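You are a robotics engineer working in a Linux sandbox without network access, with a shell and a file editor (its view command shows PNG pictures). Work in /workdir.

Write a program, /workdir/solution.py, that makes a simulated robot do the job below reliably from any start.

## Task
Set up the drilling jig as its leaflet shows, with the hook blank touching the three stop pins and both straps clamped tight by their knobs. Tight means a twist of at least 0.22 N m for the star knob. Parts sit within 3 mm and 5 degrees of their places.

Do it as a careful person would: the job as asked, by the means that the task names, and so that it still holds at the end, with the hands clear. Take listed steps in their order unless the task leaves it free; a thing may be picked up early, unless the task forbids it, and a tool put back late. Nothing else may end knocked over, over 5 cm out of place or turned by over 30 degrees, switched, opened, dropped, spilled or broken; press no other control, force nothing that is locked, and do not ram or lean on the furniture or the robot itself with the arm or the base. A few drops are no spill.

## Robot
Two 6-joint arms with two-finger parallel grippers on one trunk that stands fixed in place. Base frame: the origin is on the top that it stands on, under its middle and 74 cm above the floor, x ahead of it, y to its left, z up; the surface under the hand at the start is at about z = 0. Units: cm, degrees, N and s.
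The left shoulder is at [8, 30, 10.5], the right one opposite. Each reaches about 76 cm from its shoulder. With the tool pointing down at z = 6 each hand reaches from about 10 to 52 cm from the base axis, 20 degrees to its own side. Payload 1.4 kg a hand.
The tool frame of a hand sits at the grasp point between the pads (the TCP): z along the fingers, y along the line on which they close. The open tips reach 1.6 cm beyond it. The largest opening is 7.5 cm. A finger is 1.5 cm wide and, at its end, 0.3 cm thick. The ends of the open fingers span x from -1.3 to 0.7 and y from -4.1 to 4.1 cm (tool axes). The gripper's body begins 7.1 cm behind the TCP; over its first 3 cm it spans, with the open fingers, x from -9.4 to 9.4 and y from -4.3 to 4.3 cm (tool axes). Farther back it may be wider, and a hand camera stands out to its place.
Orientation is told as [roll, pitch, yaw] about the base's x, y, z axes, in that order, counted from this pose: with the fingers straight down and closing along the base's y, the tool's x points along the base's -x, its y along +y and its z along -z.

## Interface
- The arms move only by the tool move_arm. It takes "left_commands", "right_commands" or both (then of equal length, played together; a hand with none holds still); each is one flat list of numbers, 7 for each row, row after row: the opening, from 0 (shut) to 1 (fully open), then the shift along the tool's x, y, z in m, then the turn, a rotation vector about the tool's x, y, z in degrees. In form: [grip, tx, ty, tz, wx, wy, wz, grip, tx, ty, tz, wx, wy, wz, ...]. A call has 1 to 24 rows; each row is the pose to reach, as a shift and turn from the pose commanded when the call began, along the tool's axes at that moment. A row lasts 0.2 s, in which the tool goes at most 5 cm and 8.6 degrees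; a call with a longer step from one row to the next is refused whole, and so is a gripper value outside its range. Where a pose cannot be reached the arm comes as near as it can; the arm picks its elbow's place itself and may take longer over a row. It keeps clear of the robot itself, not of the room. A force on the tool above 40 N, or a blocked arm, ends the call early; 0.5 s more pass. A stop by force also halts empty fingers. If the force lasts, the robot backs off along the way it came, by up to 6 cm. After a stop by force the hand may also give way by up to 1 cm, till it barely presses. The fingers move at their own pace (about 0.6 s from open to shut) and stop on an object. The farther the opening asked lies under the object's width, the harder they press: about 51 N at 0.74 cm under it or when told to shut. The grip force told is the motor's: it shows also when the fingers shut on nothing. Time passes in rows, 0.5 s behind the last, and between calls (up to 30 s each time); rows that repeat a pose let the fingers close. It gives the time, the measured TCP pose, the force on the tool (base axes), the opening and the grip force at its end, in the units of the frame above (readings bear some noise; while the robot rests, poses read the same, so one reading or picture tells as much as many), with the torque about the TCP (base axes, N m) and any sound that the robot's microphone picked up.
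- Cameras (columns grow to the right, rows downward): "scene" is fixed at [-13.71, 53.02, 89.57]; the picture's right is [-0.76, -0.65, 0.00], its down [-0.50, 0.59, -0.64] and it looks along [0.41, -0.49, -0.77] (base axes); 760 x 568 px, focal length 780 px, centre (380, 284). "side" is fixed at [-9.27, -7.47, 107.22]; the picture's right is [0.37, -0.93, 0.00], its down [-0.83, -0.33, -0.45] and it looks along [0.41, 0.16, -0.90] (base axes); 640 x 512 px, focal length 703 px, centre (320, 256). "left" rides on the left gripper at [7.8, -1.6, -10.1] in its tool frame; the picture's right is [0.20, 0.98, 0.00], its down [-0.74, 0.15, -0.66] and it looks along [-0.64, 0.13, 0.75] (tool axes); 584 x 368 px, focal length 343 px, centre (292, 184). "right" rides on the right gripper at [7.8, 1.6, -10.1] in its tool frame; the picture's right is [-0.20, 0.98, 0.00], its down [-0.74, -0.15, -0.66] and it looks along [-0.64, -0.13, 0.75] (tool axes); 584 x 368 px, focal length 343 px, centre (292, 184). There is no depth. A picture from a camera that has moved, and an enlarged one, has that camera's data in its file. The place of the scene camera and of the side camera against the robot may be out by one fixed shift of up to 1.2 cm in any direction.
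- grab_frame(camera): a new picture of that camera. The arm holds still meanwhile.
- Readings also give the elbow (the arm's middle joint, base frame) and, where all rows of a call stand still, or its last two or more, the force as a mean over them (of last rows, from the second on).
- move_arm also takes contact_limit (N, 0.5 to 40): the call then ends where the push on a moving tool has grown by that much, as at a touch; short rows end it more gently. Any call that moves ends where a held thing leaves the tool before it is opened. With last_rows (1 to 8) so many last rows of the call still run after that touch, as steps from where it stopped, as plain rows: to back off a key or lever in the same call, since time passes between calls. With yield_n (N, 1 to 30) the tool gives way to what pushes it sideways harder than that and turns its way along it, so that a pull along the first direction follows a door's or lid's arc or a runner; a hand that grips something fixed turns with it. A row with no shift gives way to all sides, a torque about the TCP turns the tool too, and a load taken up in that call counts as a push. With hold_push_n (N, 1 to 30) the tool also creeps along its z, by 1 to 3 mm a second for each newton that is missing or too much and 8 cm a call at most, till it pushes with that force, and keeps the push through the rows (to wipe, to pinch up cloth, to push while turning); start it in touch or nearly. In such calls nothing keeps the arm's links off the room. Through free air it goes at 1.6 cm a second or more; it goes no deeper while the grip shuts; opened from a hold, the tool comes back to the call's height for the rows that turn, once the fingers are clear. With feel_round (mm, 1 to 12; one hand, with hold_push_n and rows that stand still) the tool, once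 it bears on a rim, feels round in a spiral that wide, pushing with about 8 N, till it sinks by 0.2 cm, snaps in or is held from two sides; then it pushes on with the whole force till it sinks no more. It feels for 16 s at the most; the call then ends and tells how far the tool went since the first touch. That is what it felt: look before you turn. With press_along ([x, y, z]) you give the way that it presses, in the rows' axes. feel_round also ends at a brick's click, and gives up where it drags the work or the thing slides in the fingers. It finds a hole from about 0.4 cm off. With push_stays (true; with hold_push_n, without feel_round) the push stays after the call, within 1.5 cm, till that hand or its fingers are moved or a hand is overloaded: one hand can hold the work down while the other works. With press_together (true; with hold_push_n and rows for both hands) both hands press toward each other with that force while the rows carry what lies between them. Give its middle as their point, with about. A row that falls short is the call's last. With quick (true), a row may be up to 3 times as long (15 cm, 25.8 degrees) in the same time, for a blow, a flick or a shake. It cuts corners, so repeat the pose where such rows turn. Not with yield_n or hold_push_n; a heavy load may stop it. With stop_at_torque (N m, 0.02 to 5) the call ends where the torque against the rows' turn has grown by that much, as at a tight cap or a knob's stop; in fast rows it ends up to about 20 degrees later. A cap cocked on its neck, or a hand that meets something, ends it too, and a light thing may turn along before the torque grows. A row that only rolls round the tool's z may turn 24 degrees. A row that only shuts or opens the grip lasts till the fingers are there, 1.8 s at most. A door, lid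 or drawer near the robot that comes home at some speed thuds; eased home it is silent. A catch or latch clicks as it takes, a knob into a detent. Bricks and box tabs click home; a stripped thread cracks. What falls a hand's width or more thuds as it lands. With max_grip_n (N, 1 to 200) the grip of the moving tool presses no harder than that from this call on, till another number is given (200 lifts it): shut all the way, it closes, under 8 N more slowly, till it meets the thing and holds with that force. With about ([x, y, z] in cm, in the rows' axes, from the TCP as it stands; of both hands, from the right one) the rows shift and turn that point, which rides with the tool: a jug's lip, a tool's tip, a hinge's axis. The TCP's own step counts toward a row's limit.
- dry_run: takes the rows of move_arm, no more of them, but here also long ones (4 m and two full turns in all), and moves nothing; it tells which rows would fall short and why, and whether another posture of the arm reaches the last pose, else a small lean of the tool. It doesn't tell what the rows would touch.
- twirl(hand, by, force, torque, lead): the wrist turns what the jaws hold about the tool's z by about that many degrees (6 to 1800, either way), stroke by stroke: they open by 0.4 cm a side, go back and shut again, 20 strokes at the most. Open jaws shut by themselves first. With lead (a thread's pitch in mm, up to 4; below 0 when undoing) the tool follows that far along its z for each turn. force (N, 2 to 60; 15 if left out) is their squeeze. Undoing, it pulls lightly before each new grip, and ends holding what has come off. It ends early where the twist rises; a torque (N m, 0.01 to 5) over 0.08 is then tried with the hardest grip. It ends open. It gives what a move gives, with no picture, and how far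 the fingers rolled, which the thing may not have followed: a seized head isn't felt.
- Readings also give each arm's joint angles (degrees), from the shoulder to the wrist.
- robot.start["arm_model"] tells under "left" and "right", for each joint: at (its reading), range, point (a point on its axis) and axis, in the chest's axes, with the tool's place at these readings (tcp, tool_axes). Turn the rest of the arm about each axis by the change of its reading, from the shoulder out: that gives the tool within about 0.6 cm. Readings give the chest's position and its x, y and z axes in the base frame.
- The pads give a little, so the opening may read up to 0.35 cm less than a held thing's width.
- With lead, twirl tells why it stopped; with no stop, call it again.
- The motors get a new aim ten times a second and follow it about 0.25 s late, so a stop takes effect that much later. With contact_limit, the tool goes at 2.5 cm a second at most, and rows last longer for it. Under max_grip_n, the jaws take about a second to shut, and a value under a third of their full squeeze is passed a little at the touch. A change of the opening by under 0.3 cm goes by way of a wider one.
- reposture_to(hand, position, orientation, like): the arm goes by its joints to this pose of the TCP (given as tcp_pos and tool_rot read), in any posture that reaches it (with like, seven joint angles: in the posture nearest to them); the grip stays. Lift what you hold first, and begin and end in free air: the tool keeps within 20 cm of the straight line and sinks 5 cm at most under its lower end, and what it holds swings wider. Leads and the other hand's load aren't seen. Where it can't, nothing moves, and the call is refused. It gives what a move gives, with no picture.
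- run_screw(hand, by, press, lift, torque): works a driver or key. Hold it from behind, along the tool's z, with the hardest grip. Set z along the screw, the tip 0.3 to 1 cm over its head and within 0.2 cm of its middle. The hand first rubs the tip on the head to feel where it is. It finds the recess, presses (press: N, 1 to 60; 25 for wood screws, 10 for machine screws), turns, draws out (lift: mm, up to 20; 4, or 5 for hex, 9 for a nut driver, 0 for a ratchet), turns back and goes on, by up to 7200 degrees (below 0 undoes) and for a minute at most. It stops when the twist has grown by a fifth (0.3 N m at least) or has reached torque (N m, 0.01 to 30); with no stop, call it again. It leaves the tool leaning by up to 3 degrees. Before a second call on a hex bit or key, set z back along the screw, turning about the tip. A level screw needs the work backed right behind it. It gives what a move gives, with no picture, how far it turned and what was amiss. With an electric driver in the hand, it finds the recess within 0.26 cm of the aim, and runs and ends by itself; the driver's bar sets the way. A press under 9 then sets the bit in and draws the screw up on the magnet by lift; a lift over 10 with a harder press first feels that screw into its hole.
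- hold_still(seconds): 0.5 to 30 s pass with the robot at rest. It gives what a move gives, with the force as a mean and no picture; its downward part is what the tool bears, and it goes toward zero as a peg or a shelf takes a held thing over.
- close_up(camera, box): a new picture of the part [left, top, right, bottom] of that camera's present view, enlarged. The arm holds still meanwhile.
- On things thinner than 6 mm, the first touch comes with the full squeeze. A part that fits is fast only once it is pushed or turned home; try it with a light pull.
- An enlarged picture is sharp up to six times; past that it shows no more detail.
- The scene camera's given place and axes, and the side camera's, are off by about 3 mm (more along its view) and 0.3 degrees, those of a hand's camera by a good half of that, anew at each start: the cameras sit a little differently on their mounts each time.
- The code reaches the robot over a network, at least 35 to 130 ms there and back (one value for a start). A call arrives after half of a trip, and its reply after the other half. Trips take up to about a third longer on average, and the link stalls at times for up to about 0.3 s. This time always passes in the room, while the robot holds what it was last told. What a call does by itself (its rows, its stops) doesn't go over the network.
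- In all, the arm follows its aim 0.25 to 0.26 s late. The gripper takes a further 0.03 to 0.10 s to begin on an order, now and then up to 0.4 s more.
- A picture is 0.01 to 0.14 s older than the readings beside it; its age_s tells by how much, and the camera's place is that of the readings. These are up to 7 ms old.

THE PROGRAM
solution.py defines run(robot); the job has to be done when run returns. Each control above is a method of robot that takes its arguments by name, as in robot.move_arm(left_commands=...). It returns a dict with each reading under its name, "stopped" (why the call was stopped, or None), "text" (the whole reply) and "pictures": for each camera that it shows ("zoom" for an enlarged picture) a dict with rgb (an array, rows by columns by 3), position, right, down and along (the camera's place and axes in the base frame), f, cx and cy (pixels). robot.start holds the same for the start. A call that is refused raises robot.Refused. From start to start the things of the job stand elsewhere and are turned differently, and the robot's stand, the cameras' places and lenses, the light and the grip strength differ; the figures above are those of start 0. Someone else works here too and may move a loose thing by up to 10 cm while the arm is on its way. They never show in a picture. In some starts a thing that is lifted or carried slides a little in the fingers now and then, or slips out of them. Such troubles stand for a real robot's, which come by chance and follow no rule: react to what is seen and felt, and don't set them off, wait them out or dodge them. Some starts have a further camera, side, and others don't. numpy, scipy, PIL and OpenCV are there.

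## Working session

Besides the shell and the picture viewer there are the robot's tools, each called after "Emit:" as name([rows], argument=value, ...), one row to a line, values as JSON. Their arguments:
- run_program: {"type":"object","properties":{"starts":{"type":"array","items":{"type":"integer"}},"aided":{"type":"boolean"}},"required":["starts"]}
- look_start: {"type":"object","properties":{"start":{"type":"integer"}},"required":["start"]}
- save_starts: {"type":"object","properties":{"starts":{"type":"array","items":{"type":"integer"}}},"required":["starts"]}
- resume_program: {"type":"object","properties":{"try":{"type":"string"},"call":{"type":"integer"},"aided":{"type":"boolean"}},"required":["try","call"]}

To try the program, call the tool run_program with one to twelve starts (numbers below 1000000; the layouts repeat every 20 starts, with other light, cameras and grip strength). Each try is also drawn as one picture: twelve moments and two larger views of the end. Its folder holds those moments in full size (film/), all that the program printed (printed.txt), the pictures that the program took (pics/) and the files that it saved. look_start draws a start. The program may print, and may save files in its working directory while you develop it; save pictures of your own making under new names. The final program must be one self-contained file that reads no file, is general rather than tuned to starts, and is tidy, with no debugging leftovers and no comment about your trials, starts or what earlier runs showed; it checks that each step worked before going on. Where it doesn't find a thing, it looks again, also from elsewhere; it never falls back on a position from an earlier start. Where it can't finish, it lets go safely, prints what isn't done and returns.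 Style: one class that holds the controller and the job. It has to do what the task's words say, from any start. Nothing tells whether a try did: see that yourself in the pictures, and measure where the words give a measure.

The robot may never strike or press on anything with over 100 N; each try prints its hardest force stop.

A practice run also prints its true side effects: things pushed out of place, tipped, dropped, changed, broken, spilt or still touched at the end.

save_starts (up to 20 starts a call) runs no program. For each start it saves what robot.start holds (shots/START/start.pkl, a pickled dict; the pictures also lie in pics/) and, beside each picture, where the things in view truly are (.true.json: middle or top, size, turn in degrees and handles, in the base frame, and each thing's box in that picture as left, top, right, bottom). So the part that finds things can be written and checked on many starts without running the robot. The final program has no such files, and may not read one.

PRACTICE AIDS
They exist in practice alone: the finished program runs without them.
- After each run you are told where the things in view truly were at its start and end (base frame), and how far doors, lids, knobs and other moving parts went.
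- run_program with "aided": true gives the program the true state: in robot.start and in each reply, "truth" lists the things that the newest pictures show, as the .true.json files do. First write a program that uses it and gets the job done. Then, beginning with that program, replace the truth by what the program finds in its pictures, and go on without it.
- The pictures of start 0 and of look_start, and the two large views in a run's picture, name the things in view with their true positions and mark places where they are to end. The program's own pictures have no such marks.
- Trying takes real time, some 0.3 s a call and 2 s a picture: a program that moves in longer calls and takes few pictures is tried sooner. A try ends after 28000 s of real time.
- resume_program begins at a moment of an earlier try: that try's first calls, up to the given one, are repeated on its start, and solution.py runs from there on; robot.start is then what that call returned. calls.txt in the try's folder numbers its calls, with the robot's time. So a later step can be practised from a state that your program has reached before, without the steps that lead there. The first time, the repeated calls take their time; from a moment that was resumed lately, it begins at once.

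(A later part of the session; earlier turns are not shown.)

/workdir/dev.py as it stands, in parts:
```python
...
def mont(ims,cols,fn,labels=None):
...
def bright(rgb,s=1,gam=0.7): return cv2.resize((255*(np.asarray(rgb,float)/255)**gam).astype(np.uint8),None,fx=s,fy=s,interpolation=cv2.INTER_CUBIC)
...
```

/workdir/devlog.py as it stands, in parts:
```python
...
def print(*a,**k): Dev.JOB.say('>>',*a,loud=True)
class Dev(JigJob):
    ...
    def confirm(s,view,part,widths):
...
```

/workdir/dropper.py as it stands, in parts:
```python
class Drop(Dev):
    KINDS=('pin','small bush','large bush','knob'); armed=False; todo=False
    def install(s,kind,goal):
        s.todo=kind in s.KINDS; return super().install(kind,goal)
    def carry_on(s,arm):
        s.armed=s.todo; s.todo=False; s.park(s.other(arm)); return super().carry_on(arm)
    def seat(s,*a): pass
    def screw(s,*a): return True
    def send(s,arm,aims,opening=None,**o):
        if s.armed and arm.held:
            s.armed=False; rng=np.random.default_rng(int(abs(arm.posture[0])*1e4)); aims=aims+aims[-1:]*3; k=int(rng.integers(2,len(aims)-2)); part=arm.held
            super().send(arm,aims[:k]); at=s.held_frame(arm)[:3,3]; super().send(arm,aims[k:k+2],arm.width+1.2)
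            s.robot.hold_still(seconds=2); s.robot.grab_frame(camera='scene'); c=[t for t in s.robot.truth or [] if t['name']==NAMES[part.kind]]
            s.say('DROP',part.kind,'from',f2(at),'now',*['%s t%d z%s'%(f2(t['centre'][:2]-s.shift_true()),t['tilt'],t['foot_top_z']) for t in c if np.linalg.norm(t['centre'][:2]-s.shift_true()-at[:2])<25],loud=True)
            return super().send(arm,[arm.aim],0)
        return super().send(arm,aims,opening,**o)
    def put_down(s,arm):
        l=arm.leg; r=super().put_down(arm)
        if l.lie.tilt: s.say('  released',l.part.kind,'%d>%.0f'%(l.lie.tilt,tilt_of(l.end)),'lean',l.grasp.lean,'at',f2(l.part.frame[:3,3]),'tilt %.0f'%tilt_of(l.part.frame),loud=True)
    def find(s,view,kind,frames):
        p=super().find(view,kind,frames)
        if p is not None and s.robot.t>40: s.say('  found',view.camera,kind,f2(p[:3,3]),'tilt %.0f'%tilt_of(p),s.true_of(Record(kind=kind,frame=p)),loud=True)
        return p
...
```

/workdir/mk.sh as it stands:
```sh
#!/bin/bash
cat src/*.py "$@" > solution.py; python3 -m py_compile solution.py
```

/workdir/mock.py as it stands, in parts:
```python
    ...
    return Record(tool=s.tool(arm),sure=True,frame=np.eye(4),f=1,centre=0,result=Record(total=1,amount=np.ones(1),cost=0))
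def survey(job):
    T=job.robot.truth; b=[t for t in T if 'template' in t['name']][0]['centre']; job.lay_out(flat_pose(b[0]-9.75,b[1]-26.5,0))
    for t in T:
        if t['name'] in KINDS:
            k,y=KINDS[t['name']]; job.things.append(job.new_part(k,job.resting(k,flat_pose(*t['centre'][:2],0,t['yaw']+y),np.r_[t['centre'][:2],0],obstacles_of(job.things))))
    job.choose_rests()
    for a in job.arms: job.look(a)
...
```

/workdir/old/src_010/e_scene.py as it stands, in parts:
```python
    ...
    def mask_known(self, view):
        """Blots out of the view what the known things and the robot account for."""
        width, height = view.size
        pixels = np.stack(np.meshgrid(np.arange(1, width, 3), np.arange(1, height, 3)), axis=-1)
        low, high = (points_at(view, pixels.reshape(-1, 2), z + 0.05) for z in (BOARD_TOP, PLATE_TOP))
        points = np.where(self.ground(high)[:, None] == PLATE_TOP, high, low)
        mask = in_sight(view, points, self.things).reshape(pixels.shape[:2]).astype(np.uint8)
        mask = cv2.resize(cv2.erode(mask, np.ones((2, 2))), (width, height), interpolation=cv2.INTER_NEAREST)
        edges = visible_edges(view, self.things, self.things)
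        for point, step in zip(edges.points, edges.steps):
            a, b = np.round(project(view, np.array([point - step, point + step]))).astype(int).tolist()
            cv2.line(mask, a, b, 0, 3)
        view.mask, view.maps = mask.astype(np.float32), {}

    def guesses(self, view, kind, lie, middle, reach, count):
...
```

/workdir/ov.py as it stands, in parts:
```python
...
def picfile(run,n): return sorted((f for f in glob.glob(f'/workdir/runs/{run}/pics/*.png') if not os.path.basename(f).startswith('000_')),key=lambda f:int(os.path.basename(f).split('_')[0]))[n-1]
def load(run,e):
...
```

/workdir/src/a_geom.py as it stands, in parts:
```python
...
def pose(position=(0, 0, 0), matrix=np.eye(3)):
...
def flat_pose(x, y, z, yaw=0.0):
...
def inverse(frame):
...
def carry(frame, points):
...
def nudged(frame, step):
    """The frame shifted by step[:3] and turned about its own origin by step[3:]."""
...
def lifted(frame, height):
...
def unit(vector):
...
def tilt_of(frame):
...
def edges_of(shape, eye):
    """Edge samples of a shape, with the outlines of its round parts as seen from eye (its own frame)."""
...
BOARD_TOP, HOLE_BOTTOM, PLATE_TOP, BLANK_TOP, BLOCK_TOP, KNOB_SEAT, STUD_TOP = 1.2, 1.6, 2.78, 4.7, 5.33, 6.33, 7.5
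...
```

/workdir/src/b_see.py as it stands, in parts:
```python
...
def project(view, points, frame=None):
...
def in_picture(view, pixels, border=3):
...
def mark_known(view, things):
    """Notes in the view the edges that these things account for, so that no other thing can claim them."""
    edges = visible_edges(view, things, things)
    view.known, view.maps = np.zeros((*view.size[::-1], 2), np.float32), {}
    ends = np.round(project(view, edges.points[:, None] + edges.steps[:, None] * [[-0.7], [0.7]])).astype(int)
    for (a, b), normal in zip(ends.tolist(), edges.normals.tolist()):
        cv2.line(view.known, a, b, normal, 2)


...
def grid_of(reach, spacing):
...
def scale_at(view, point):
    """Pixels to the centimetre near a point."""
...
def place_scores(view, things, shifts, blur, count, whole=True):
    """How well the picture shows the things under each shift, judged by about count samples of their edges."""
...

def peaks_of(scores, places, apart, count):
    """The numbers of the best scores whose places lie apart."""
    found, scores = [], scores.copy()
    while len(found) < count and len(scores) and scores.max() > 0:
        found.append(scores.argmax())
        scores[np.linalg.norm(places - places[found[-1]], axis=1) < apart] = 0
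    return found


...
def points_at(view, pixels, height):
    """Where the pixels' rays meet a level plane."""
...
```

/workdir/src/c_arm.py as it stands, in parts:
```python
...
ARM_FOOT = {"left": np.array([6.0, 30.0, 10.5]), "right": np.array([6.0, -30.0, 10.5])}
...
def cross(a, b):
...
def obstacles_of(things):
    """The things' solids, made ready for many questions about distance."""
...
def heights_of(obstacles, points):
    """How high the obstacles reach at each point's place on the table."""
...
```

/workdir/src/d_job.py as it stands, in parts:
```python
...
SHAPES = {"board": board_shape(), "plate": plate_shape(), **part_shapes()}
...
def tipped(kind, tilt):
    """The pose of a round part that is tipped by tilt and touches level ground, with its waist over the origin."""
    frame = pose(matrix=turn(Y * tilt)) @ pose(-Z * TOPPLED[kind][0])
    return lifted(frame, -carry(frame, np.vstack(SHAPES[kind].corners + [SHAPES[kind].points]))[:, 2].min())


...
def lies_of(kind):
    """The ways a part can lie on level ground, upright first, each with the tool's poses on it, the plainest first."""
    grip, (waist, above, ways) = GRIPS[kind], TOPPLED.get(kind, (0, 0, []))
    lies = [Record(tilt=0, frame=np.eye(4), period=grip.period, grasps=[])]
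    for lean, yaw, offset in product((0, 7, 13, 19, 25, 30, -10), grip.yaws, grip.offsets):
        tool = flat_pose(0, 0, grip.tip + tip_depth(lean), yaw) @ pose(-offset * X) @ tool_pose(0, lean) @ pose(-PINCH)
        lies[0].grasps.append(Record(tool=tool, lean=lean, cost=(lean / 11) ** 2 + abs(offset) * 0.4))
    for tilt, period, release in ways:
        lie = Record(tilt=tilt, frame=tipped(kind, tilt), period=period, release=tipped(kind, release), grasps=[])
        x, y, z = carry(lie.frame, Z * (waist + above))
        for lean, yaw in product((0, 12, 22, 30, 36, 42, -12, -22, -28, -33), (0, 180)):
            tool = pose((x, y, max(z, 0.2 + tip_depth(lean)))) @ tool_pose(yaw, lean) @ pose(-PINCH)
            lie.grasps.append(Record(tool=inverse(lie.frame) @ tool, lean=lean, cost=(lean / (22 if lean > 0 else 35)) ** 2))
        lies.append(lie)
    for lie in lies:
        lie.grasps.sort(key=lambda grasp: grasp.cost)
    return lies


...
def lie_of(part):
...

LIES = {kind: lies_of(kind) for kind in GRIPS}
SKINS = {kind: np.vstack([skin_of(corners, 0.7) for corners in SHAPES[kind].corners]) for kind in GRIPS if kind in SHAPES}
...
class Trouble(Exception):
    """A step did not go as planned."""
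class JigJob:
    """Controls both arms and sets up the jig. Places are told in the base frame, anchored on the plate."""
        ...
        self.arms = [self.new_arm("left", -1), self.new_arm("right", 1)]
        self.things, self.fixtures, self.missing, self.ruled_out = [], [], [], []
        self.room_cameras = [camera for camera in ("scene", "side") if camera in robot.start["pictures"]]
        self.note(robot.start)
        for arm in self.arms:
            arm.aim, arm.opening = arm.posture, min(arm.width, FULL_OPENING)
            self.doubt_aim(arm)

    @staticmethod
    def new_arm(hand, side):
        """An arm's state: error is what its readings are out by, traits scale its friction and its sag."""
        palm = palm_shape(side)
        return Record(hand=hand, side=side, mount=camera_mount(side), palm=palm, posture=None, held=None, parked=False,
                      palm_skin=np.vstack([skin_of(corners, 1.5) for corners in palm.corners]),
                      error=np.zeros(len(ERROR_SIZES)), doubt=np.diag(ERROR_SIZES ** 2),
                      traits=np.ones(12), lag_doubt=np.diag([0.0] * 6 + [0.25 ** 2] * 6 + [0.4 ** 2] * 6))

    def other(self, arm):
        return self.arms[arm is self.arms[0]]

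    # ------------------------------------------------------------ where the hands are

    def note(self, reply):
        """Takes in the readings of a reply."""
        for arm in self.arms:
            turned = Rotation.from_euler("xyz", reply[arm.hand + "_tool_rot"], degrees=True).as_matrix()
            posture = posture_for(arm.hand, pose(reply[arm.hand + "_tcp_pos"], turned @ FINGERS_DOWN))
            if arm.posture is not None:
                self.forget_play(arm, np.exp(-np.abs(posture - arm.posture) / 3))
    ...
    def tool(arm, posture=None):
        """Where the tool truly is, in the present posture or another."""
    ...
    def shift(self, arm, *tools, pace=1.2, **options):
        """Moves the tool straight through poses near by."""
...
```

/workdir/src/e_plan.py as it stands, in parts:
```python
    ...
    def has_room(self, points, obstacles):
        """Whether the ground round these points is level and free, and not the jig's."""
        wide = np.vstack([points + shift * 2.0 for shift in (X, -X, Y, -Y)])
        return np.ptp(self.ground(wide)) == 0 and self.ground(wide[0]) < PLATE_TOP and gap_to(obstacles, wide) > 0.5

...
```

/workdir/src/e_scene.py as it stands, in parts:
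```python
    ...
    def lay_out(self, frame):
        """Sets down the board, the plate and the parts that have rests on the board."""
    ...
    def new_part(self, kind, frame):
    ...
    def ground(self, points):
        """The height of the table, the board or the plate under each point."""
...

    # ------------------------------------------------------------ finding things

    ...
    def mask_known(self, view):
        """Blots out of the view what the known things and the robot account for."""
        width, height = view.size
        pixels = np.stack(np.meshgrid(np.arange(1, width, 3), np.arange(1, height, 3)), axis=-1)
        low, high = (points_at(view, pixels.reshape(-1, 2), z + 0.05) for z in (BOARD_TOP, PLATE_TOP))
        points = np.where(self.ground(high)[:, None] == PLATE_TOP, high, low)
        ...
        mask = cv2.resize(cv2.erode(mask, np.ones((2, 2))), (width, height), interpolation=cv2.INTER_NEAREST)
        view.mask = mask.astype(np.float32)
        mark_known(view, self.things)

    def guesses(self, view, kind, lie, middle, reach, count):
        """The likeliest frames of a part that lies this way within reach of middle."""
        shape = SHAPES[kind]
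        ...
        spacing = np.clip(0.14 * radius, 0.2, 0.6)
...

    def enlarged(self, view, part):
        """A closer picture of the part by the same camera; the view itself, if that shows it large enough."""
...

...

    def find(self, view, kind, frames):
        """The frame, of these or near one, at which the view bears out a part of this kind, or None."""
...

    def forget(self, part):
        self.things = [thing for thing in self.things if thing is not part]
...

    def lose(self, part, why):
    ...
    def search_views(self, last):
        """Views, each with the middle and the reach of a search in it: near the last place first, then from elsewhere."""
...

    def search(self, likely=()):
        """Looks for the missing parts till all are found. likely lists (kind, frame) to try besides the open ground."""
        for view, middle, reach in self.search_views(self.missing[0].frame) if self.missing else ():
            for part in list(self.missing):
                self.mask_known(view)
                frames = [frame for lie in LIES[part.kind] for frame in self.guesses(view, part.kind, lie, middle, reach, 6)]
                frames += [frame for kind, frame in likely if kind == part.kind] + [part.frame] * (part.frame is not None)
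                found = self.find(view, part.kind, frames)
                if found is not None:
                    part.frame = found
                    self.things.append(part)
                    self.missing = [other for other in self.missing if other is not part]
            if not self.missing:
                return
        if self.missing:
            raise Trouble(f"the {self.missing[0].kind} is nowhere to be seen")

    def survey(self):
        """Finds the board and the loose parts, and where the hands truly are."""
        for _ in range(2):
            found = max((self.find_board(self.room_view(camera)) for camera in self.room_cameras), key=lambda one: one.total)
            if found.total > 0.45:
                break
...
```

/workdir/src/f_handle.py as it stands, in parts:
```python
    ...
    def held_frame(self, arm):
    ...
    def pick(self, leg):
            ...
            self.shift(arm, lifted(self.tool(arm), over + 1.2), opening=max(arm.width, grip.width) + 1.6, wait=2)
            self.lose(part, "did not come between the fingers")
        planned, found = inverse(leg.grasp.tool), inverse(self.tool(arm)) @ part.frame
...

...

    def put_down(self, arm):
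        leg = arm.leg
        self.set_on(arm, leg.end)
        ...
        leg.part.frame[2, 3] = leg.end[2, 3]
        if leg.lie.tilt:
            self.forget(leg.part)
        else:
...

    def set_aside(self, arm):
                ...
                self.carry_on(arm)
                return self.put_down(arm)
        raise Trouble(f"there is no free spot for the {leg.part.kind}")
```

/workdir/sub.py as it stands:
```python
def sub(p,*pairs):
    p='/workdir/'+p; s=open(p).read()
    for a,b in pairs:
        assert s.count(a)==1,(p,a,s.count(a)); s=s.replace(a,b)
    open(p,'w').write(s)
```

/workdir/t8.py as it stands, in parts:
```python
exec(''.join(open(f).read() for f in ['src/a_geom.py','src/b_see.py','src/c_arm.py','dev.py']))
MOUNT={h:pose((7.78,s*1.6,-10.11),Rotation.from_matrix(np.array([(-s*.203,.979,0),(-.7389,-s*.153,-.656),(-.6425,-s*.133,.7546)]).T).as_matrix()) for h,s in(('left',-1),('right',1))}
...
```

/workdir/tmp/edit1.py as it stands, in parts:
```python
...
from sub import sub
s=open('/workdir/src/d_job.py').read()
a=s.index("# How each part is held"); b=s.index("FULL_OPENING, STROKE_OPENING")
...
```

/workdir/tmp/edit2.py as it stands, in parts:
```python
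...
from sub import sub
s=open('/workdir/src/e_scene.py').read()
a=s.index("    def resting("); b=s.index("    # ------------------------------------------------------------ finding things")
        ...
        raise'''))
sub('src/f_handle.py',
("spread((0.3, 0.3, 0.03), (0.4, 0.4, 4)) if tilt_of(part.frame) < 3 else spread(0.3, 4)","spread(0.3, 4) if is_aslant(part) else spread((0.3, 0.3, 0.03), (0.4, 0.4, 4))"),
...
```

```bash
cd /workdir && awk -F'|' '$1>=176 && $1<=200' runs/014_start12/trace.txt | cut -c1-170; echo; awk -F'|' '$1>=237 && $1<=256' runs/014_start3/trace.txt | cut -c1-170; echo; awk -F'|' '$1>=30 && $1<=49' runs/014_start3/trace.txt | cut -c1-170; cat ov.py
```

```text
177|81|357s >> Trouble: the pin has slipped out of the fingers.
181|82|363s    look r sure 0.79/790 c5 d [0.02 0.17 -0.01 0.07 0.04 0.04] 0.2s
182|83|363s      confirm pin 0.60 (was 0.75) [32.62 -23.84 2.64] tilt 90 true[26.64 -20.45] y-16 t90 z3.0
183|84|363s      confirm pin 0.29 (was 0.43) [22.79 -9.77 1.64] tilt 90 true[21.54 -0.65] y-165 t0 z1.6
184|85|363s      confirm pin 0.17 (was 0.42) [50.30 -18.20 1.14] tilt 0 true[26.64 -20.45] y-16 t90 z3.0
184|85|363s    find right pin False
186|86|367s    look r sure 0.78/734 c2 d [0.01 0.04 0.05 0.01 0.06 -0.03] 0.1s
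187|87|367s      confirm pin 0.33 (was 0.78) [25.99 -23.82 2.65] tilt 90 true[26.64 -20.45] y-16 t90 z3.0
188|88|367s      confirm pin 0.58 (was 0.53) [31.83 -23.98 3.47] tilt 90 true[26.64 -20.45] y-16 t90 z3.0
189|89|367s      confirm pin 0.31 (was 0.42) [22.81 -9.72 1.65] tilt 90 true[21.54 -0.65] y-165 t0 z1.6
189|89|367s    find right pin False
191|90|373s    register scene 0.69
192|91|373s      confirm pin 0.49 (was 0.83) [22.44 43.68 1.64] tilt 90 true[21.54 7.35] y-52 t0 z1.6
193|92|373s      confirm pin 0.37 (was 0.74) [23.34 42.65 1.64] tilt 90 true[21.54 7.35] y-52 t0 z1.6
194|93|373s      confirm pin 0.38 (was 0.63) [5.10 -4.35 0.44] tilt 90 true[21.54 -0.65] y-165 t0 z1.6
194|93|373s    find scene pin False
195|94|373s    register side 0.81
196|95|373s      confirm pin 0.28 (was 0.70) [40.51 0.04 2.65] tilt 0 true[21.54 -0.65] y-165 t0 z1.6
197|96|373s      confirm pin 0.20 (was 0.52) [40.50 4.68 2.65] tilt 0 true[21.54 7.35] y-52 t0 z1.6
198|97|373s      confirm pin 0.30 (was 0.49) [52.50 -39.65 1.58] tilt 90 true[26.64 -20.45] y-16 t90 z3.0
198|97|373s    find side pin False
200|98|389s    look r sure 0.86/259 c3 d [-0.09 0.06 0.03 0.24 0.09 0.17] 0.1s

237|90|401s >> Trouble: the large bush has slipped out of the fingers.
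241|91|406s    look l sure 0.71/996 c7 d [0.11 0.16 0.01 0.21 -0.08 0.16] 0.8s
241|91|406s    find left large bush False
243|92|416s    look l sure 0.68/721 c3 d [-0.05 -0.01 -0.02 -0.11 -0.01 -0.09] 0.8s
244|93|416s      confirm large bush 0.27 (was 0.46) [37.28 -3.62 4.97] tilt 180 true[27.07 11.92] y156 t0 z5.3
244|93|416s    find left large bush False
247|94|432s    register scene 0.69
248|95|432s      confirm large bush 0.25 (was 0.60) [40.36 52.56 2.30] tilt 90 true[27.07 11.92] y156 t0 z5.3
249|96|432s      confirm large bush 0.21 (was 0.51) [6.17 -2.68 1.10] tilt 90 true[27.07 11.92] y156 t0 z5.3
250|97|432s      confirm large bush 0.23 (was 0.48) [42.64 43.51 2.30] tilt 91 true[27.07 11.92] y156 t0 z5.3
250|97|432s    find scene large bush False
251|98|432s    register side 0.77
252|99|432s      confirm large bush 0.26 (was 0.65) [43.42 -18.20 3.69] tilt 0 true[27.07 11.92] y156 t0 z5.3
253|100|432s      confirm large bush 0.29 (was 0.62) [22.98 -36.14 0.00] tilt 0 true[27.07 11.92] y156 t0 z5.3
254|101|432s      confirm large bush 0.25 (was 0.61) [22.91 -36.46 1.87] tilt 180 true[27.07 11.92] y156 t0 z5.3
254|101|432s    find side large bush False
256|102|467s    look r sure 0.67/245 c3 d [0.03 0.05 0.02 0.07 -0.12 0.27] 0.3s
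256|102|467s    find right large bush False

30|19|69s >> Trouble: the pin has slipped out of the fingers.
34|20|73s    look l sure 0.74/959 c3 d [-0.05 0.24 -0.10 0.27 0.09 0.14] 0.2s
35|21|73s      confirm pin 0.60 (was 0.68) [30.25 20.20 3.15] tilt 90 true[30.87 22.42] y174 t90 z2.6
36|22|73s      confirm pin 0.38 (was 0.59) [31.36 20.17 3.16] tilt 90 true[30.87 22.42] y174 t90 z2.6
37|23|73s      confirm pin 0.34 (was 0.42) [31.36 20.19 3.16] tilt 90 true[30.87 22.42] y174 t90 z2.6
37|23|73s    find left pin False
39|24|78s    look l sure 0.68/917 c7 d [-0.04 -0.09 -0.13 0.18 -0.03 -0.14] 0.7s
40|25|78s      confirm pin 0.54 (was 0.71) [30.25 20.12 3.15] tilt 90 true[30.87 22.42] y174 t90 z2.6
41|26|78s      confirm pin 0.38 (was 0.44) [31.78 20.01 3.15] tilt 90 true[30.87 22.42] y174 t90 z2.6
41|26|78s    find left pin False
44|27|87s    register scene 0.66
45|28|87s      confirm pin 0.39 (was 0.74) [5.06 -5.60 0.44] tilt 90 true[30.87 22.42] y174 t90 z2.6
46|29|87s      confirm pin 0.37 (was 0.70) [4.80 -1.05 -0.06] tilt 1 true[30.87 22.42] y174 t90 z2.6
47|30|87s      confirm pin 0.29 (was 0.69) [4.11 1.31 -0.06] tilt 1 true[30.87 22.42] y174 t90 z2.6
47|30|87s    find scene pin False
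48|31|87s    register side 0.77
49|32|87s      confirm pin 0.93 (was 0.84) [30.61 20.17 3.15] tilt 90 true[30.87 22.42] y174 t90 z2.6
49|32|87s    find side pin [30.61 20.17 3.15]
49|32|87s   found side pin [30.61 20.17 3.15] tilt 90 true[30.87 22.42] y174 t90 z2.6
49|32|87s   plan pin left lean -33 VIA [16.00 -5.96 -0.03] cost 3.6 [30.61 20.17 3.15] 1.3s
import glob
exec(''.join(open(f).read() for f in sorted(glob.glob('/workdir/src/*.py'))+['/workdir/dev.py']))
SH=part_shapes(); SH['board']=board_shape(); SH['plate']=plate_shape(); FG={s:finger_shape(s) for s in(-1,1)}
def picfile(run,n): return sorted((f for f in glob.glob(f'/workdir/runs/{run}/pics/*.png') if not os.path.basename(f).startswith('000_')),key=lambda f:int(os.path.basename(f).split('_')[0]))[n-1]
def load(run,e):
    rgb=np.array(Image.open(picfile(run,e['pic'])).convert('RGB')); F=e['frame']
    v=view_of(dict(rgb=rgb,f=e['f'],cx=e['centre'][0]+.5,cy=e['centre'][1]+.5,position=F[:3,3],right=F[:3,0],down=F[:3,1],along=F[:3,2]))
    if e['hand']: v.tool=e['tool']; v.blinds=[(Record(solids=palm_shape(1).solids[:1]),e['tool'],.1)]+[(FG[s],e['tool']@pose(Y*s*e['width']/2),.1) for s in(-1,1)]
    T=[Record(kind=k,shape=SH[k],frame=e['tool']@hold if held and e['hand'] else f) for k,f,held,hold in e['things']]
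    return v,T
if __name__=='__main__':
    run=sys.argv[1]; L=pickle.load(open(f'/workdir/runs/{run}/log.pkl','rb')); ims=[]; lab=[]; raw='raw' in sys.argv
    N=[int(a) for a in sys.argv[2:] if a.isdigit()]; sc=1.5 if len(N)<=4 else 1
    for n in N:
        E=[e for e in L if e['pic']==n]
        if E and not raw: v,T=load(run,E[-1]); ims.append(overlay(v,T,T,sc))
        else: ims.append(bright(np.array(Image.open(picfile(run,n)).convert('RGB')),sc))
        lab.append(n)
    mont(ims,2 if len(N)<=4 else 3,'/workdir/tmp/a.png',lab)
```

```bash
cd /workdir && python3 - <<'EOF'
import sys; sys.argv=['x']
exec(open('ov.py').read().split("if __name__")[0])
ims=[];lab=[]
for run,n in [('014_start12',82),('014_start12',86),('014_start3',91),('014_start3',20),('014_start3',21),('014_start3',25)]:
    ims.append(bright(np.array(Image.open(picfile(run,n)).convert('RGB')),1)); lab.append(n)
mont(ims,2,'/workdir/tmp/a.png',lab)
EOF
```

```text
(no output)
```

View /workdir/tmp/a.png

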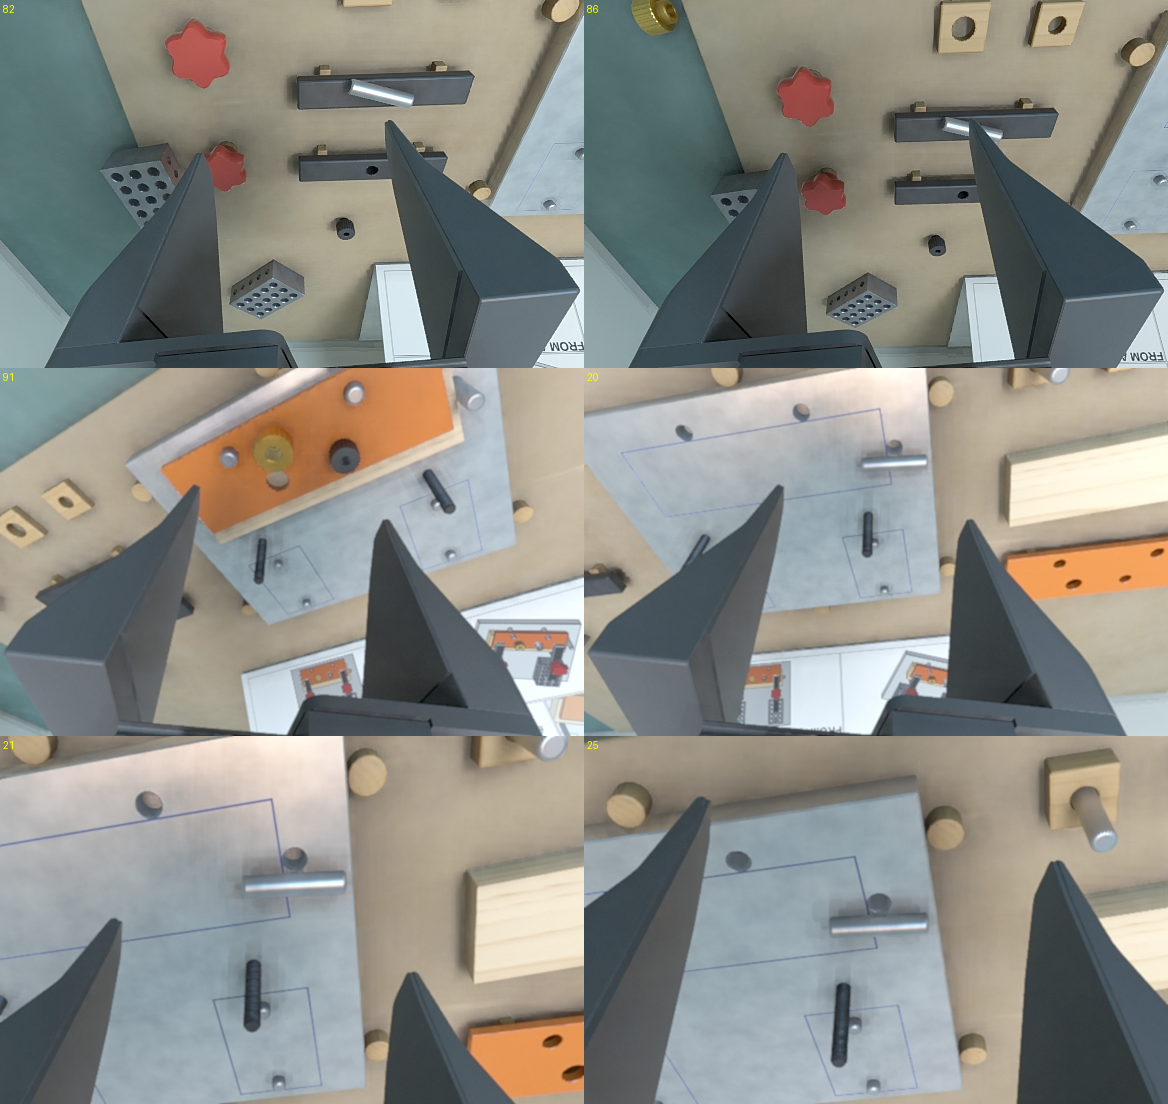

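```bash
cd /workdir && python3 - <<'EOF'
from sub import sub
s=open('src/e_scene.py').read()
a=s.index("    @staticmethod\n    def resting("); b=s.index("    # ------------------------------------------------------------ finding things")
s=s[:a]+'''    @staticmethod
    def resting(kind, lie, base, obstacles):
        """How a part that lies this way on the level frame base comes to rest on the obstacles there, maybe aslant."""
        skin = carry(lie.frame, SKINS[kind])
        for _ in range(2):
            points = carry(base, skin - Z * skin[:, 2].min())
            levers, lacks = points[:, :2] - base[:2, 3], heights_of(obstacles, points) - points[:, 2]
            change = linprog((0.1, 0.1, 0.1, 0.1, 1), -np.c_[levers, -levers, np.ones(len(levers))], -lacks,
                             bounds=[(0, 0.35)] * 4 + [(None, None)]).x
            base = nudged(base, np.r_[0, 0, change[4], np.degrees([change[1] - change[3], change[2] - change[0], 0])])
        return base @ lie.frame

'''+s[b:]
a=s.index("    def find(self"); b=s.index("    def forget(")
s=s[:a]+'''    def find(self, view, kind, frames, hints):
        """The frame, of these or near one, at which the view bears out a part of this kind, or None.

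        A faint match counts only where an earlier view had one too; hints keeps those.
        """
        doubts = 1 if view.camera in self.room_cameras else 2
        parts = [self.new_part(kind, frame) for frame in frames + [hint.frame for hint in hints] if doubts > sum(
            other == kind and np.linalg.norm(frame[:3, 3] - place) < 1.5 for other, place in self.ruled_out)]
        for part in parts:
            part.support = self.confirm(view, part, (3, 1.5, 0.8))
        checked = []
        for part in sorted(parts, key=lambda part: -part.support):
            if part.support < 0.4 or len(checked) == 4 or any(other.support > 0.8 for other in checked):
                break
            if not any(same_place(part, other, 0.3) for other in checked):
                part.support = self.confirm(self.enlarged(view, part), part, (5, 2.5, 1.2, 0.8))
                checked.append(part)
        best = max(checked, key=lambda part: part.support, default=None)
        if best and best.support > (0.5 if any(same_place(best, hint, 0.6) for hint in hints) else 0.68):
            return best.frame
        hints += [part for part in checked if part.support > 0.5]

'''+s[b:]
a=s.index("    def search(self"); b=s.index("    def survey(")
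s=s[:a]+'''    def search(self, likely=()):
        """Looks for the missing parts till all are found. likely lists (kind, frame) to try besides the open ground."""
        hints = {part.kind: [] for part in self.missing}
        for view, middle, reach in self.search_views(self.missing[0].frame) if self.missing else ():
            for part in list(self.missing):
                frames = [frame for kind, frame in likely if kind == part.kind]
                mark_known(view, self.things)
                if part.frame is not None:
                    frames += [part.frame] + self.guesses(view, part.kind, part.frame[:3, 3], 7, 4)
                self.mask_known(view)
                found = self.find(view, part.kind, frames + self.guesses(view, part.kind, middle, reach, 6), hints[part.kind])
                if found is not None:
                    part.frame = found
                    self.things.append(part)
                    self.missing = [other for other in self.missing if other is not part]
                    hints[part.kind] = [hint for hint in hints[part.kind] if not same_place(hint, part, 3)]
            if not self.missing:
                return
        if self.missing:
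            raise Trouble(f"the {self.missing[0].kind} is nowhere to be seen")

'''+s[b:]
a=s.index("    def guesses(self"); b=s.index("    def enlarged(")
s=s[:a]+'''    def guesses(self, view, kind, middle, reach, count):
        """The likeliest frames of a part within reach of middle, count for each way that it can lie."""
        shape, obstacles, frames = SHAPES[kind], self.obstacles(), []
        for lie in LIES[kind]:
            skin = carry(lie.frame, SKINS[kind])
            radius = np.linalg.norm(skin[:, :2], axis=1).max()
            spacing = np.clip(0.14 * radius, 0.2, 0.6)
            spots = np.insert(grid_of(reach, spacing) + middle[:2], 2, 0, axis=1)
            local = carry(inverse(self.board.frame), spots)
            spots = spots[(spots[:, 0] > 4) & (local[:, 0] < 34) & (local[:, 1] > -60) & (local[:, 1] < 55)]
            spots[:, 2] = heights_of(obstacles, spots)
            pixels = project(view, spots + Z * skin[:, 2].max())
            spots = spots[in_picture(view, pixels, -radius * scale_at(view, middle) / 2) & (spots[:, 2] < KNOB_SEAT + 0.1)]
            if len(spots):
                yaws = np.linspace(0, lie.period, max(1, int(np.radians(lie.period) * radius / spacing / 1.6)), endpoint=False)
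                scores = spot_scores(view, shape, [flat_pose(0, 0, 0, yaw) @ lie.frame for yaw in yaws], spots, spacing)
                frames += [self.resting(kind, lie, flat_pose(*spots[index], yaws[scores[:, index].argmax()]), obstacles)
                           for index in peaks_of(scores.max(axis=0), spots, 1.2, count)]
        return frames

'''+s[b:]
open('src/e_scene.py','w').write(s)
sub('src/e_scene.py',('''        view.mask = mask.astype(np.float32)
        mark_known(view, self.things)
''','''        view.mask, view.maps = mask.astype(np.float32), {}
'''))
sub('src/b_see.py',("    view.known, view.maps = np.zeros((*view.size[::-1], 2), np.float32), {}\n","    view.known, view.mask, view.maps = np.zeros((*view.size[::-1], 2), np.float32), 1.0, {}\n"),
('''def peaks_of(''','''def spot_scores(view, shape, frames, spots, spacing):
    """How well the picture shows a shape that is posed as each of the frames (rows) at each of the spots (columns)."""
    blur = max(0.7, round(0.7 * spacing * np.median(view.f / np.linalg.norm(spots - view.frame[:3, 3], axis=1)), 1))
    tiles = np.unique(spots[:, :2] // (view.frame[2, 3] / 4), axis=0, return_inverse=True)[1].ravel()
    scores = np.zeros((len(frames), len(spots)))
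    for tile in range(tiles.max() + 1):
        near = spots[tiles == tile]
        for row, frame in enumerate(frames):
            model = Record(shape=shape, frame=pose(near.mean(axis=0)) @ frame)
            scores[row, tiles == tile] = place_scores(view, [model], near - near.mean(axis=0), blur, 60)
    return scores


def peaks_of('''))
sub('src/d_job.py',("np.vstack(SHAPES[kind].corners + [SHAPES[kind].points]))[:, 2].min())","edges_of(SHAPES[kind], 1e3 * Y)[0])[:, 2].min())"),
('''LIES = {kind: lies_of''','''def same_place(part, other, within):
    """Whether two parts of one kind lie alike, with their middles this near each other."""
    middle = SKINS[part.kind].max(axis=0) * Z / 2
    return lie_of(part) is lie_of(other) and np.linalg.norm(carry(part.frame, middle) - carry(other.frame, middle)) < within


LIES = {kind: lies_of'''))
sub('src/e_plan.py',("wide = np.vstack([points + shift * 2.0 for shift in (X, -X, Y, -Y)])","wide = np.vstack([points[::3] + (x, y, 0) for x, y in product((-1.8, 0, 1.8), repeat=2)])"))
sub('src/f_handle.py',('''            self.lose(part, "did not come''','''            self.ruled_out.append((part.kind, part.frame[:3, 3]))
            self.lose(part, "did not come'''))
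sub('devlog.py',("def find(s,view,kind,frames):\n        p=super().find(view,kind,frames)","def find(s,view,kind,*a):\n        p=super().find(view,kind,*a)"))
sub('dropper.py',("def find(s,view,kind,frames):\n        p=super().find(view,kind,frames)","def find(s,view,kind,*a):\n        p=super().find(view,kind,*a)"))
sub('mock.py',("job.resting(k,flat_pose(*t['centre'][:2],0,t['yaw']+y),np.r_[t['centre'][:2],0],obstacles_of(job.things))","job.resting(k,LIES[k][0],flat_pose(*t['centre'][:2],0,t['yaw']+y),obstacles_of(job.things))"))
EOF
./mk.sh devlog.py
cat > t20.py <<'EOF'
# replay the candidate search on a saved view (no zoom): t20.py RUN pic kind x y
import sys,time
args=sys.argv[1:]; sys.argv=['x']
exec(open('ov.py').read().split("if __name__")[0])
run=args[0]; L=pickle.load(open(f'/workdir/runs/{run}/log.pkl','rb')); kind=args[1]; last=np.r_[float(args[2]),float(args[3]),0]
for n in args[4:]:
    e=[e for e in L if e['pic']==int(n)][-1]; v,T=load(run,e); v.camera='x'
    j=JigJob.__new__(JigJob); j.arms=[]; j.lay_out(T[0].frame); j.things=T; j.board,j.plate=T[:2]
    t0=time.time(); mark_known(v,T); near=j.guesses(v,kind,last,7,4); j.mask_known(v)
    wide=j.guesses(v,kind,points_at(v,v.centre[None]*(1,.6),1.2)[0] if e['hand'] else T[0].frame[:3,3],24 if e['hand'] else 62,6)
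    P=[]
    for i,f in enumerate(near+wide):
        p=j.new_part(kind,f); p.support=j.confirm(v,p,(3,1.5,.8)); p.src='n' if i<len(near) else 'w'; P.append(p)
    print(n,e['hand'],'%.1fs'%(time.time()-t0),' | '.join('%s %.2f %s t%.0f'%(p.src,p.support,carry(p.frame,SKINS[kind].max(0)*Z/2).round(1),tilt_of(p.frame)) for p in sorted(P,key=lambda p:-p.support)[:5]))
EOF
python3 t20.py 014_start12 pin 25.7 -22.5 82 86 90 94; python3 t20.py 014_start3 "large bush" 27 11.9 91 92 94 98;  python3 t20.py 014_start3 pin 31 24.3 20 24 27 31
```

```text
82 right 2.6s n 0.83 [ 26.6 -20.5   3.6] t90 | n 0.49 [ 32.  -21.6   1.7] t90 | w 0.49 [ 50.6 -18.2   3.4] t0 | w 0.45 [ 24.9 -10.1   1.7] t90 | w 0.43 [ 32.  -21.7   1.7] t90
86 right 2.7s n 0.63 [ 31.9 -21.7   1.7] t90 | w 0.61 [ 31.9 -21.7   1.7] t90 | n 0.60 [ 25.2 -22.6   3.5] t92 | n 0.58 [ 26.2 -20.3   3.6] t90 | n 0.41 [ 25.2 -19.5   1.7] t90
90 None 4.0s n 0.81 [ 26.6 -20.7   3.6] t90 | w 0.72 [24.1 44.7  1.7] t91 | w 0.55 [11.  27.4  0.5] t90 | w 0.52 [24.8 41.5  1.7] t90 | w 0.50 [ 18.8 -54.3   2.2] t0
94 None 3.0s n 0.82 [ 26.4 -20.4   3.6] t90 | w 0.81 [ 22.8 -41.8   0.5] t90 | w 0.71 [ 34.1 -50.8   0.5] t90 | w 0.60 [ 36.4 -42.6   2.2] t0 | w 0.57 [18.5 57.5  2.2] t0
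91 left 5.8s n 0.73 [27.1 11.9  6.2] t0 | n 0.48 [27.3 11.7  6.2] t180 | w 0.35 [54.3 -9.2  2.3] t90 | w 0.34 [37.6 -4.1  3.7] t46 | n 0.33 [27.6 11.7  6.3] t90
92 left 7.0s n 0.73 [27.2 11.8  6.2] t0 | n 0.60 [27.6 11.5  6.2] t180 | n 0.51 [28.5 10.9  6.4] t90 | w 0.49 [37.4 -3.8  3.5] t123 | w 0.43 [37.4 -3.9  3.4] t49
94 None 16.4s w 0.50 [ 7.8 30.6  1. ] t180 | w 0.48 [36.7 38.6  2.3] t90 | n 0.48 [26.9 11.   6.4] t90 | w 0.47 [29.5 40.1  2.3] t90 | w 0.47 [ 7.4 31.1  0.9] t0
98 None 15.1s n 0.86 [27.1 11.9  6.2] t0 | n 0.77 [27.4 12.2  6.2] t180 | n 0.67 [27.1 11.9  6.4] t90 | w 0.67 [24.6 62.2  0.9] t0 | w 0.63 [ 11.8 -43.9   1.1] t90
20 left 3.1s w 0.68 [30.5 22.4  3.2] t90 | n 0.68 [30.5 22.4  3.2] t90 | n 0.62 [31.3 22.4  3.2] t90 | w 0.62 [31.3 22.4  3.2] t90 | w 0.42 [31.2 21.8  3.2] t90
24 left 2.0s n 0.71 [30.7 22.3  3.2] t90 | w 0.71 [30.7 22.3  3.2] t90 | w 0.51 [31.7 22.2  3.2] t90 | n 0.49 [31.7 22.2  3.2] t90 | n 0.33 [31.  23.9  3.2] t91
27 None 3.7s w 0.84 [35.8 53.3  1.7] t90 | w 0.83 [15.5 18.7  0.5] t90 | w 0.82 [23.6 51.   1.7] t90 | w 0.71 [11.5 28.7  0.5] t90 | n 0.64 [23.8 30.9  2.4] t68
31 None 3.3s n 0.84 [30.9 22.2  3.2] t90 | w 0.79 [26.1 62.7  0.5] t90 | w 0.75 [13.4 65.9  0.5] t90 | w 0.71 [19.3 59.   2.2] t0 | w 0.68 [ 6.  49.6  0.5] t90
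```

```bash
cd /workdir && python3 - <<'EOF'
from sub import sub
sub('src/e_scene.py',('''    def guesses(self, view, kind, middle, reach, count):
        """The likeliest frames of a part within reach of middle, count for each way that it can lie."""''','''    def guesses(self, view, kind, lies, middle, reach, count):
        """The likeliest frames of a part within reach of middle, count for each of these ways to lie."""'''),
("        for lie in LIES[kind]:\n            skin","        for lie in lies:\n            skin"),
("        for view, middle, reach in self.search_views(self.missing[0].frame) if self.missing else ():\n","        for number, (view, middle, reach) in enumerate(self.search_views(self.missing[0].frame) if self.missing else ()):\n"),
("                frames = [frame for kind, frame in likely if kind == part.kind]\n","                frames, lies = [frame for kind, frame in likely if kind == part.kind], LIES[part.kind]\n"),
('''self.guesses(view, part.kind, part.frame[:3, 3], 7, 4)
                self.mask_known(view)
                found = self.find(view, part.kind, frames + self.guesses(view, part.kind, middle, reach, 6), hints[part.kind])
''','''self.guesses(view, part.kind, lies, part.frame[:3, 3], 7, 4)
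                elif number < len(self.room_cameras):
                    lies = lies[:1]
                self.mask_known(view)
                frames += self.guesses(view, part.kind, lies, middle, reach, 6)
                found = self.find(view, part.kind, frames, hints[part.kind])
'''))
sub('src/f_handle.py',('''    def put_down(self, arm):
''','''    def put_down(self, arm, doubtful=False):
        """Ends a leg on open ground. A part that may not lie as planned is left to be looked for anew."""
'''),("        if leg.lie.tilt:\n            self.forget","        if doubtful or leg.lie.tilt:\n            self.forget"),
("return self.put_down(arm)","return self.put_down(arm, doubtful=True)"))
sub('t20.py',("j.guesses(v,kind,last","j.guesses(v,kind,LIES[kind],last"),("wide=j.guesses(v,kind,","wide=j.guesses(v,kind,LIES[kind],"))
sub('dropper.py',("    def put_down(s,arm):\n        l=arm.leg; r=super().put_down(arm)","    def put_down(s,arm,**k):\n        l=arm.leg; r=super().put_down(arm,**k)"),
("super().send(arm,aims[:k]); at=s.held_frame(arm)[:3,3]; super().send(arm,aims[k:k+2],arm.width+1.2)",
"""super().send(arm,aims[:k]); nxt=aims[k:k+2]
            if part.kind in s.TIP:
                T=s.tool(arm); T=lifted(T,max(0,12-T[2,3])); s.shift(arm,T); s.shift(arm,nudged(T,np.r_[0,0,0,-unit(cross(Z,T[:3,3]-ARM_FOOT[arm.hand]))*rng.uniform(40,60)])); nxt=[arm.aim]*2
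            at=s.held_frame(arm)[:3,3]; super().send(arm,nxt,arm.width+2)"""),
("KINDS=('pin','small bush','large bush','knob');","KINDS=('pin','small bush','large bush','knob'); TIP=KINDS[1:];"),
("s.todo=kind in s.KINDS;","s.todo=kind in s.KINDS and not (kind=='pin' and sum(t.placed for t in s.things[2:])!=1);"))
EOF
./mk.sh devlog.py dropper.py
```

```text
(no output)
```

Emit:
run_program(starts=[12,5], aided=true)

```text
start 12: the program ran to its end; ended at 895 s after 451 calls; force stops 0; side effects: none; picture: runs/015_start12/film.png
truly, at the start (base frame, cm): stop pin middle [21.0, 22.5, 3.5], turned -90.0 degrees; stop pin middle [21.0, 28.0, 3.5], turned -90.0 degrees; stop pin middle [21.0, 33.5, 3.5], turned -90.0 degrees; hook blank middle [29.5, 30.5, 2.2], turned -87.0 degrees; drilling template middle [39.5, 30.5, 2.5], turned -90.0 degrees; small drill bush middle [41.6, -21.0, 2.2], turned -105.0 degrees; large drill bush middle [18.6, -40.8, 1.1], turned 10.0 degrees; heel block middle [52.1, -29.6, 2.5], turned 44.0 degrees; clamp strap middle [26.8, -19.5, 2.7], turned 0.0 degrees; heel block middle [35.7, -38.2, 2.5], turned -81.0 degrees; clamp strap middle [33.6, -19.5, 2.7], turned 0.0 degrees; star knob middle [23.5, -31.5, 3.3], turned -90.0 degrees; star knob middle [32.5, -31.5, 3.3], turned -90.0 degrees; drilling jig project board middle [42.0, 4.0, 1.4], turned -90.0 degrees; jig plate middle [29.7, 4.0, 4.4], turned -90.0 degrees; drilling jig leaflet middle [58.2, 4.0, 14.5], turned -90.0 degrees
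truly, at the end (base frame, cm): stop pin middle [21.5, 0.0, 3.9], turned -123.0 degrees; stop pin middle [21.4, 8.0, 3.9], turned -133.0 degrees; stop pin middle [24.7, 13.6, 3.9], turned -150.0 degrees; hook blank middle [24.8, 4.1, 3.8], turned -90.0 degrees; drilling template middle [23.1, 4.0, 5.0], turned -89.0 degrees; small drill bush middle [24.3, 6.3, 5.7], turned -23.0 degrees; large drill bush middle [25.7, -44.4, 1.1], turned 7.0 degrees; heel block middle [52.1, -29.6, 2.5], turned 44.0 degrees; clamp strap middle [26.8, -19.5, 2.7], turned 0.0 degrees; heel block middle [35.7, -38.2, 2.5], turned -81.0 degrees; clamp strap middle [33.6, -19.5, 2.7], turned 0.0 degrees; star knob middle [23.5, -31.5, 3.3], turned -90.0 degrees; star knob middle [32.5, -31.5, 3.3], turned -90.0 degrees
451|202|894s >> Not done: bushes in the template; heel blocks on their pegs; straps over the studs; knobs tight.

start 5: the program ran to its end; ended at 356 s after 206 calls; force stops 0; side effects: none; picture: runs/015_start5/film.png
truly, at the start (base frame, cm): stop pin middle [26.0, 22.5, 3.5], turned -90.0 degrees; stop pin middle [26.0, 28.0, 3.5], turned -90.0 degrees; stop pin middle [26.0, 33.5, 3.5], turned -90.0 degrees; hook blank middle [35.8, 31.7, 2.2], turned -83.0 degrees; drilling template middle [44.5, 30.5, 2.5], turned -90.0 degrees; small drill bush middle [21.1, 4.4, 2.2], turned -99.0 degrees; large drill bush middle [25.4, -18.4, 2.2], turned 14.0 degrees; heel block middle [46.1, -21.8, 2.5], turned 128.0 degrees; clamp strap middle [31.8, -19.5, 2.7], turned 0.0 degrees; heel block middle [27.0, -41.2, 2.1], turned -39.0 degrees; clamp strap middle [38.6, -19.5, 2.7], turned 0.0 degrees; star knob middle [28.5, -31.5, 3.3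], turned -90.0 degrees; star knob middle [37.5, -31.5, 3.3], turned -90.0 degrees; jig plate middle [34.7, 4.0, 4.4], turned -90.0 degrees; drilling jig project board middle [47.0, 4.0, 1.4], turned -90.0 degrees; drilling jig leaflet middle [63.2, 4.0, 14.5], turned -90.0 degrees
truly, at the end (base frame, cm): stop pin middle [26.5, 8.0, 3.9], turned -109.0 degrees; stop pin middle [29.7, 13.6, 3.9], turned -123.0 degrees; stop pin middle [26.5, 0.0, 3.9], turned -165.0 degrees; hook blank middle [29.8, 4.1, 3.8], turned -90.0 degrees; drilling template middle [28.3, 4.1, 5.0], turned -90.0 degrees; small drill bush middle [29.5, 6.3, 5.7], turned 172.0 degrees; large drill bush middle [29.5, -19.3, 2.3], turned 178.0 degrees; heel block middle [46.1, -21.8, 2.5], turned 128.0 degrees; clamp strap middle [31.8, -19.5, 2.7], turned 0.0 degrees; heel block middle [27.0, -41.2, 2.1], turned -39.0 degrees; clamp strap middle [38.6, -19.5, 2.7], turned 0.0 degrees; star knob middle [28.5, -31.5, 3.3], turned -90.0 degrees; star knob middle [37.5, -31.5, 3.3], turned -90.0 degrees
206|78|356s >> Not done: bushes in the template; heel blocks on their pegs; straps over the studs; knobs tight.
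```

```bash
cd /workdir; for k in 12 5; do echo == $k; cut -c1-200 runs/015_start$k/brief.txt; done
```

```text
== 12
37|34|60s   found right large bush [18.37 -40.58 1.13] tilt 90 true[18.64 -41.45] y10 t90 z-0.4
66|43|111s DROP pin from [24.13 27.84 4.83] now [21.04 27.35] t0 z[1.2, 5.7] [24.14 27.85] t0 z[1.2, 5.7]
68|43|113s >> Trouble: the pin has slipped out of the fingers.
74|46|117s   found left pin [19.73 22.77 2.49] tilt 0 true[21.04 27.35] y-90 t0 z1.2
76|47|123s >> Trouble: the pin is not where it was.
88|55|133s   found left pin [24.15 27.81 1.22] tilt 1 true[24.14 27.85] y-106 t0 z1.2
170|79|272s DROP small bush from [26.59 5.93 10.16] now [25.24 4.15] t90 z[5.0, 7.3]
172|79|274s >> Trouble: the small bush has slipped out of the fingers.
176|80|280s   found right small bush [25.69 4.95 6.09] tilt 90 true[25.24 4.15] y-32 t90 z5.0
176|80|280s   does not sit small bush [1.32 -0.64 1.39 92.45 51.23 -91.95] true[25.24 4.15] y-32 t90 z5.0
196|84|330s   released small bush 90>90 lean 0 at [25.10 25.40 2.08] tilt 90
201|88|332s   found left small bush [25.04 25.51 2.06] tilt 89 true[25.94 25.95] y120 t90 z0.9
215|92|358s   released small bush 90>9 lean -33 at [32.04 28.07 1.28] tilt 8
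221|97|362s   found left small bush [32.14 28.16 0.88] tilt 1 true[32.04 28.15] y68 t0 z1.2
282|110|482s    held small bush 0.47 d [0.00 0.00 0.00 -0.00 -0.01 -0.00] w 1.55 true[24.14 5.55] y8 t0 z5.3 [24.27 5.40 5.08]
285|110|489s >> Trouble: the small bush does not go in.
298|114|512s   found scene small bush [12.00 0.18 -0.00] tilt 0 true[12.04 0.25] y8 t0 z0.0
334|123|591s DROP large bush from [24.40 -45.79 10.85] now [25.74 -45.05] t55 z[-0.7, 2.9]
336|123|594s >> Trouble: the large bush has slipped out of the fingers.
347|132|607s   found right large bush [24.93 -46.15 1.12] tilt 91 true[25.74 -45.05] y7 t55 z-0.7
351|134|625s >> Trouble: the large bush is not where it was.
388|163|693s   found right large bush [25.20 -46.33 1.12] tilt 90 true[25.74 -45.05] y7 t55 z-0.7
390|164|710s >> Trouble: the large bush is not where it was.
450|202|889s >> Cannot go on: the large bush is nowhere to be seen.
451|202|894s >> Not done: bushes in the template; heel blocks on their pegs; straps over the studs; knobs tight.
pin:l0/1 pin:l0l0l0/2 pin:l0/1 bla:l0/0 tem:l0/1 sma:r0l0l-33l0r0/38
== 5
24|21|41s   found right block [26.77 -40.41 0.68] tilt 10 true[26.66 -40.55] y-39 t11 z0.0
53|30|86s DROP pin from [26.73 19.96 4.78] now [26.86 19.65] t0 z[1.2, 5.7] [25.66 28.65] t0 z[1.2, 5.7] [26.16 0.65] t0 z[1.6, 6.1]
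55|30|88s >> Trouble: the pin has slipped out of the fingers.
60|32|93s   found left pin [26.82 19.66 1.21] tilt 1 true[26.86 19.65] y-94 t0 z1.2
102|46|152s    held blank 0.80 d [-0.04 -0.00 0.71 0.01 -1.97 0.02] w 5.4 true[29.46 4.85] y-90 t2 z6.4 [29.44 4.71 6.59]
139|56|216s DROP small bush from [30.29 6.00 10.71] now [28.36 7.25] t90 z[5.0, 7.3]
141|56|218s >> Trouble: the small bush has slipped out of the fingers.
143|57|222s   found left small bush [28.93 6.55 6.12] tilt 90 true[28.36 7.25] y-142 t90 z5.0
143|57|222s   does not sit small bush [-0.19 -0.46 1.42 -96.30 47.30 95.80] true[28.36 7.25] y-142 t90 z5.0
157|61|246s   released small bush 90>9 lean 42 at [15.88 11.89 0.08] tilt 8
160|63|249s   found left small bush [15.91 11.80 0.00] tilt 0 true[15.96 11.75] y157 t0 z0.0
197|73|316s DROP large bush from [27.29 -15.89 10.54] now [29.16 -18.65] t90 z[0.8, 3.8]
199|73|318s >> Trouble: the large bush has slipped out of the fingers.
205|78|322s   found right large bush [29.09 -17.69 2.40] tilt 92 true[29.16 -18.65] y178 t90 z0.8
205|78|322s >> Trouble: no hand can take the large bush to its place.
205|78|322s >> Trouble: no hand can take the large bush to its place.
205|78|322s >> Trouble: no hand can take the large bush to its place.
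205|78|322s >> Trouble: no hand can take the large bush to its place.
205|78|322s >> Trouble: no hand can take the large bush to its place.
205|78|322s >> Trouble: no hand can take the large bush to its place.
205|78|322s >> Cannot go on: the large bush will not go to its place.
206|78|356s >> Not done: bushes in the template; heel blocks on their pegs; straps over the studs; knobs tight.
pin:l0/3 pin:l0l0/1 pin:l0/1 bla:l0/0 tem:l0/1 sma:l0l42l0/5
```

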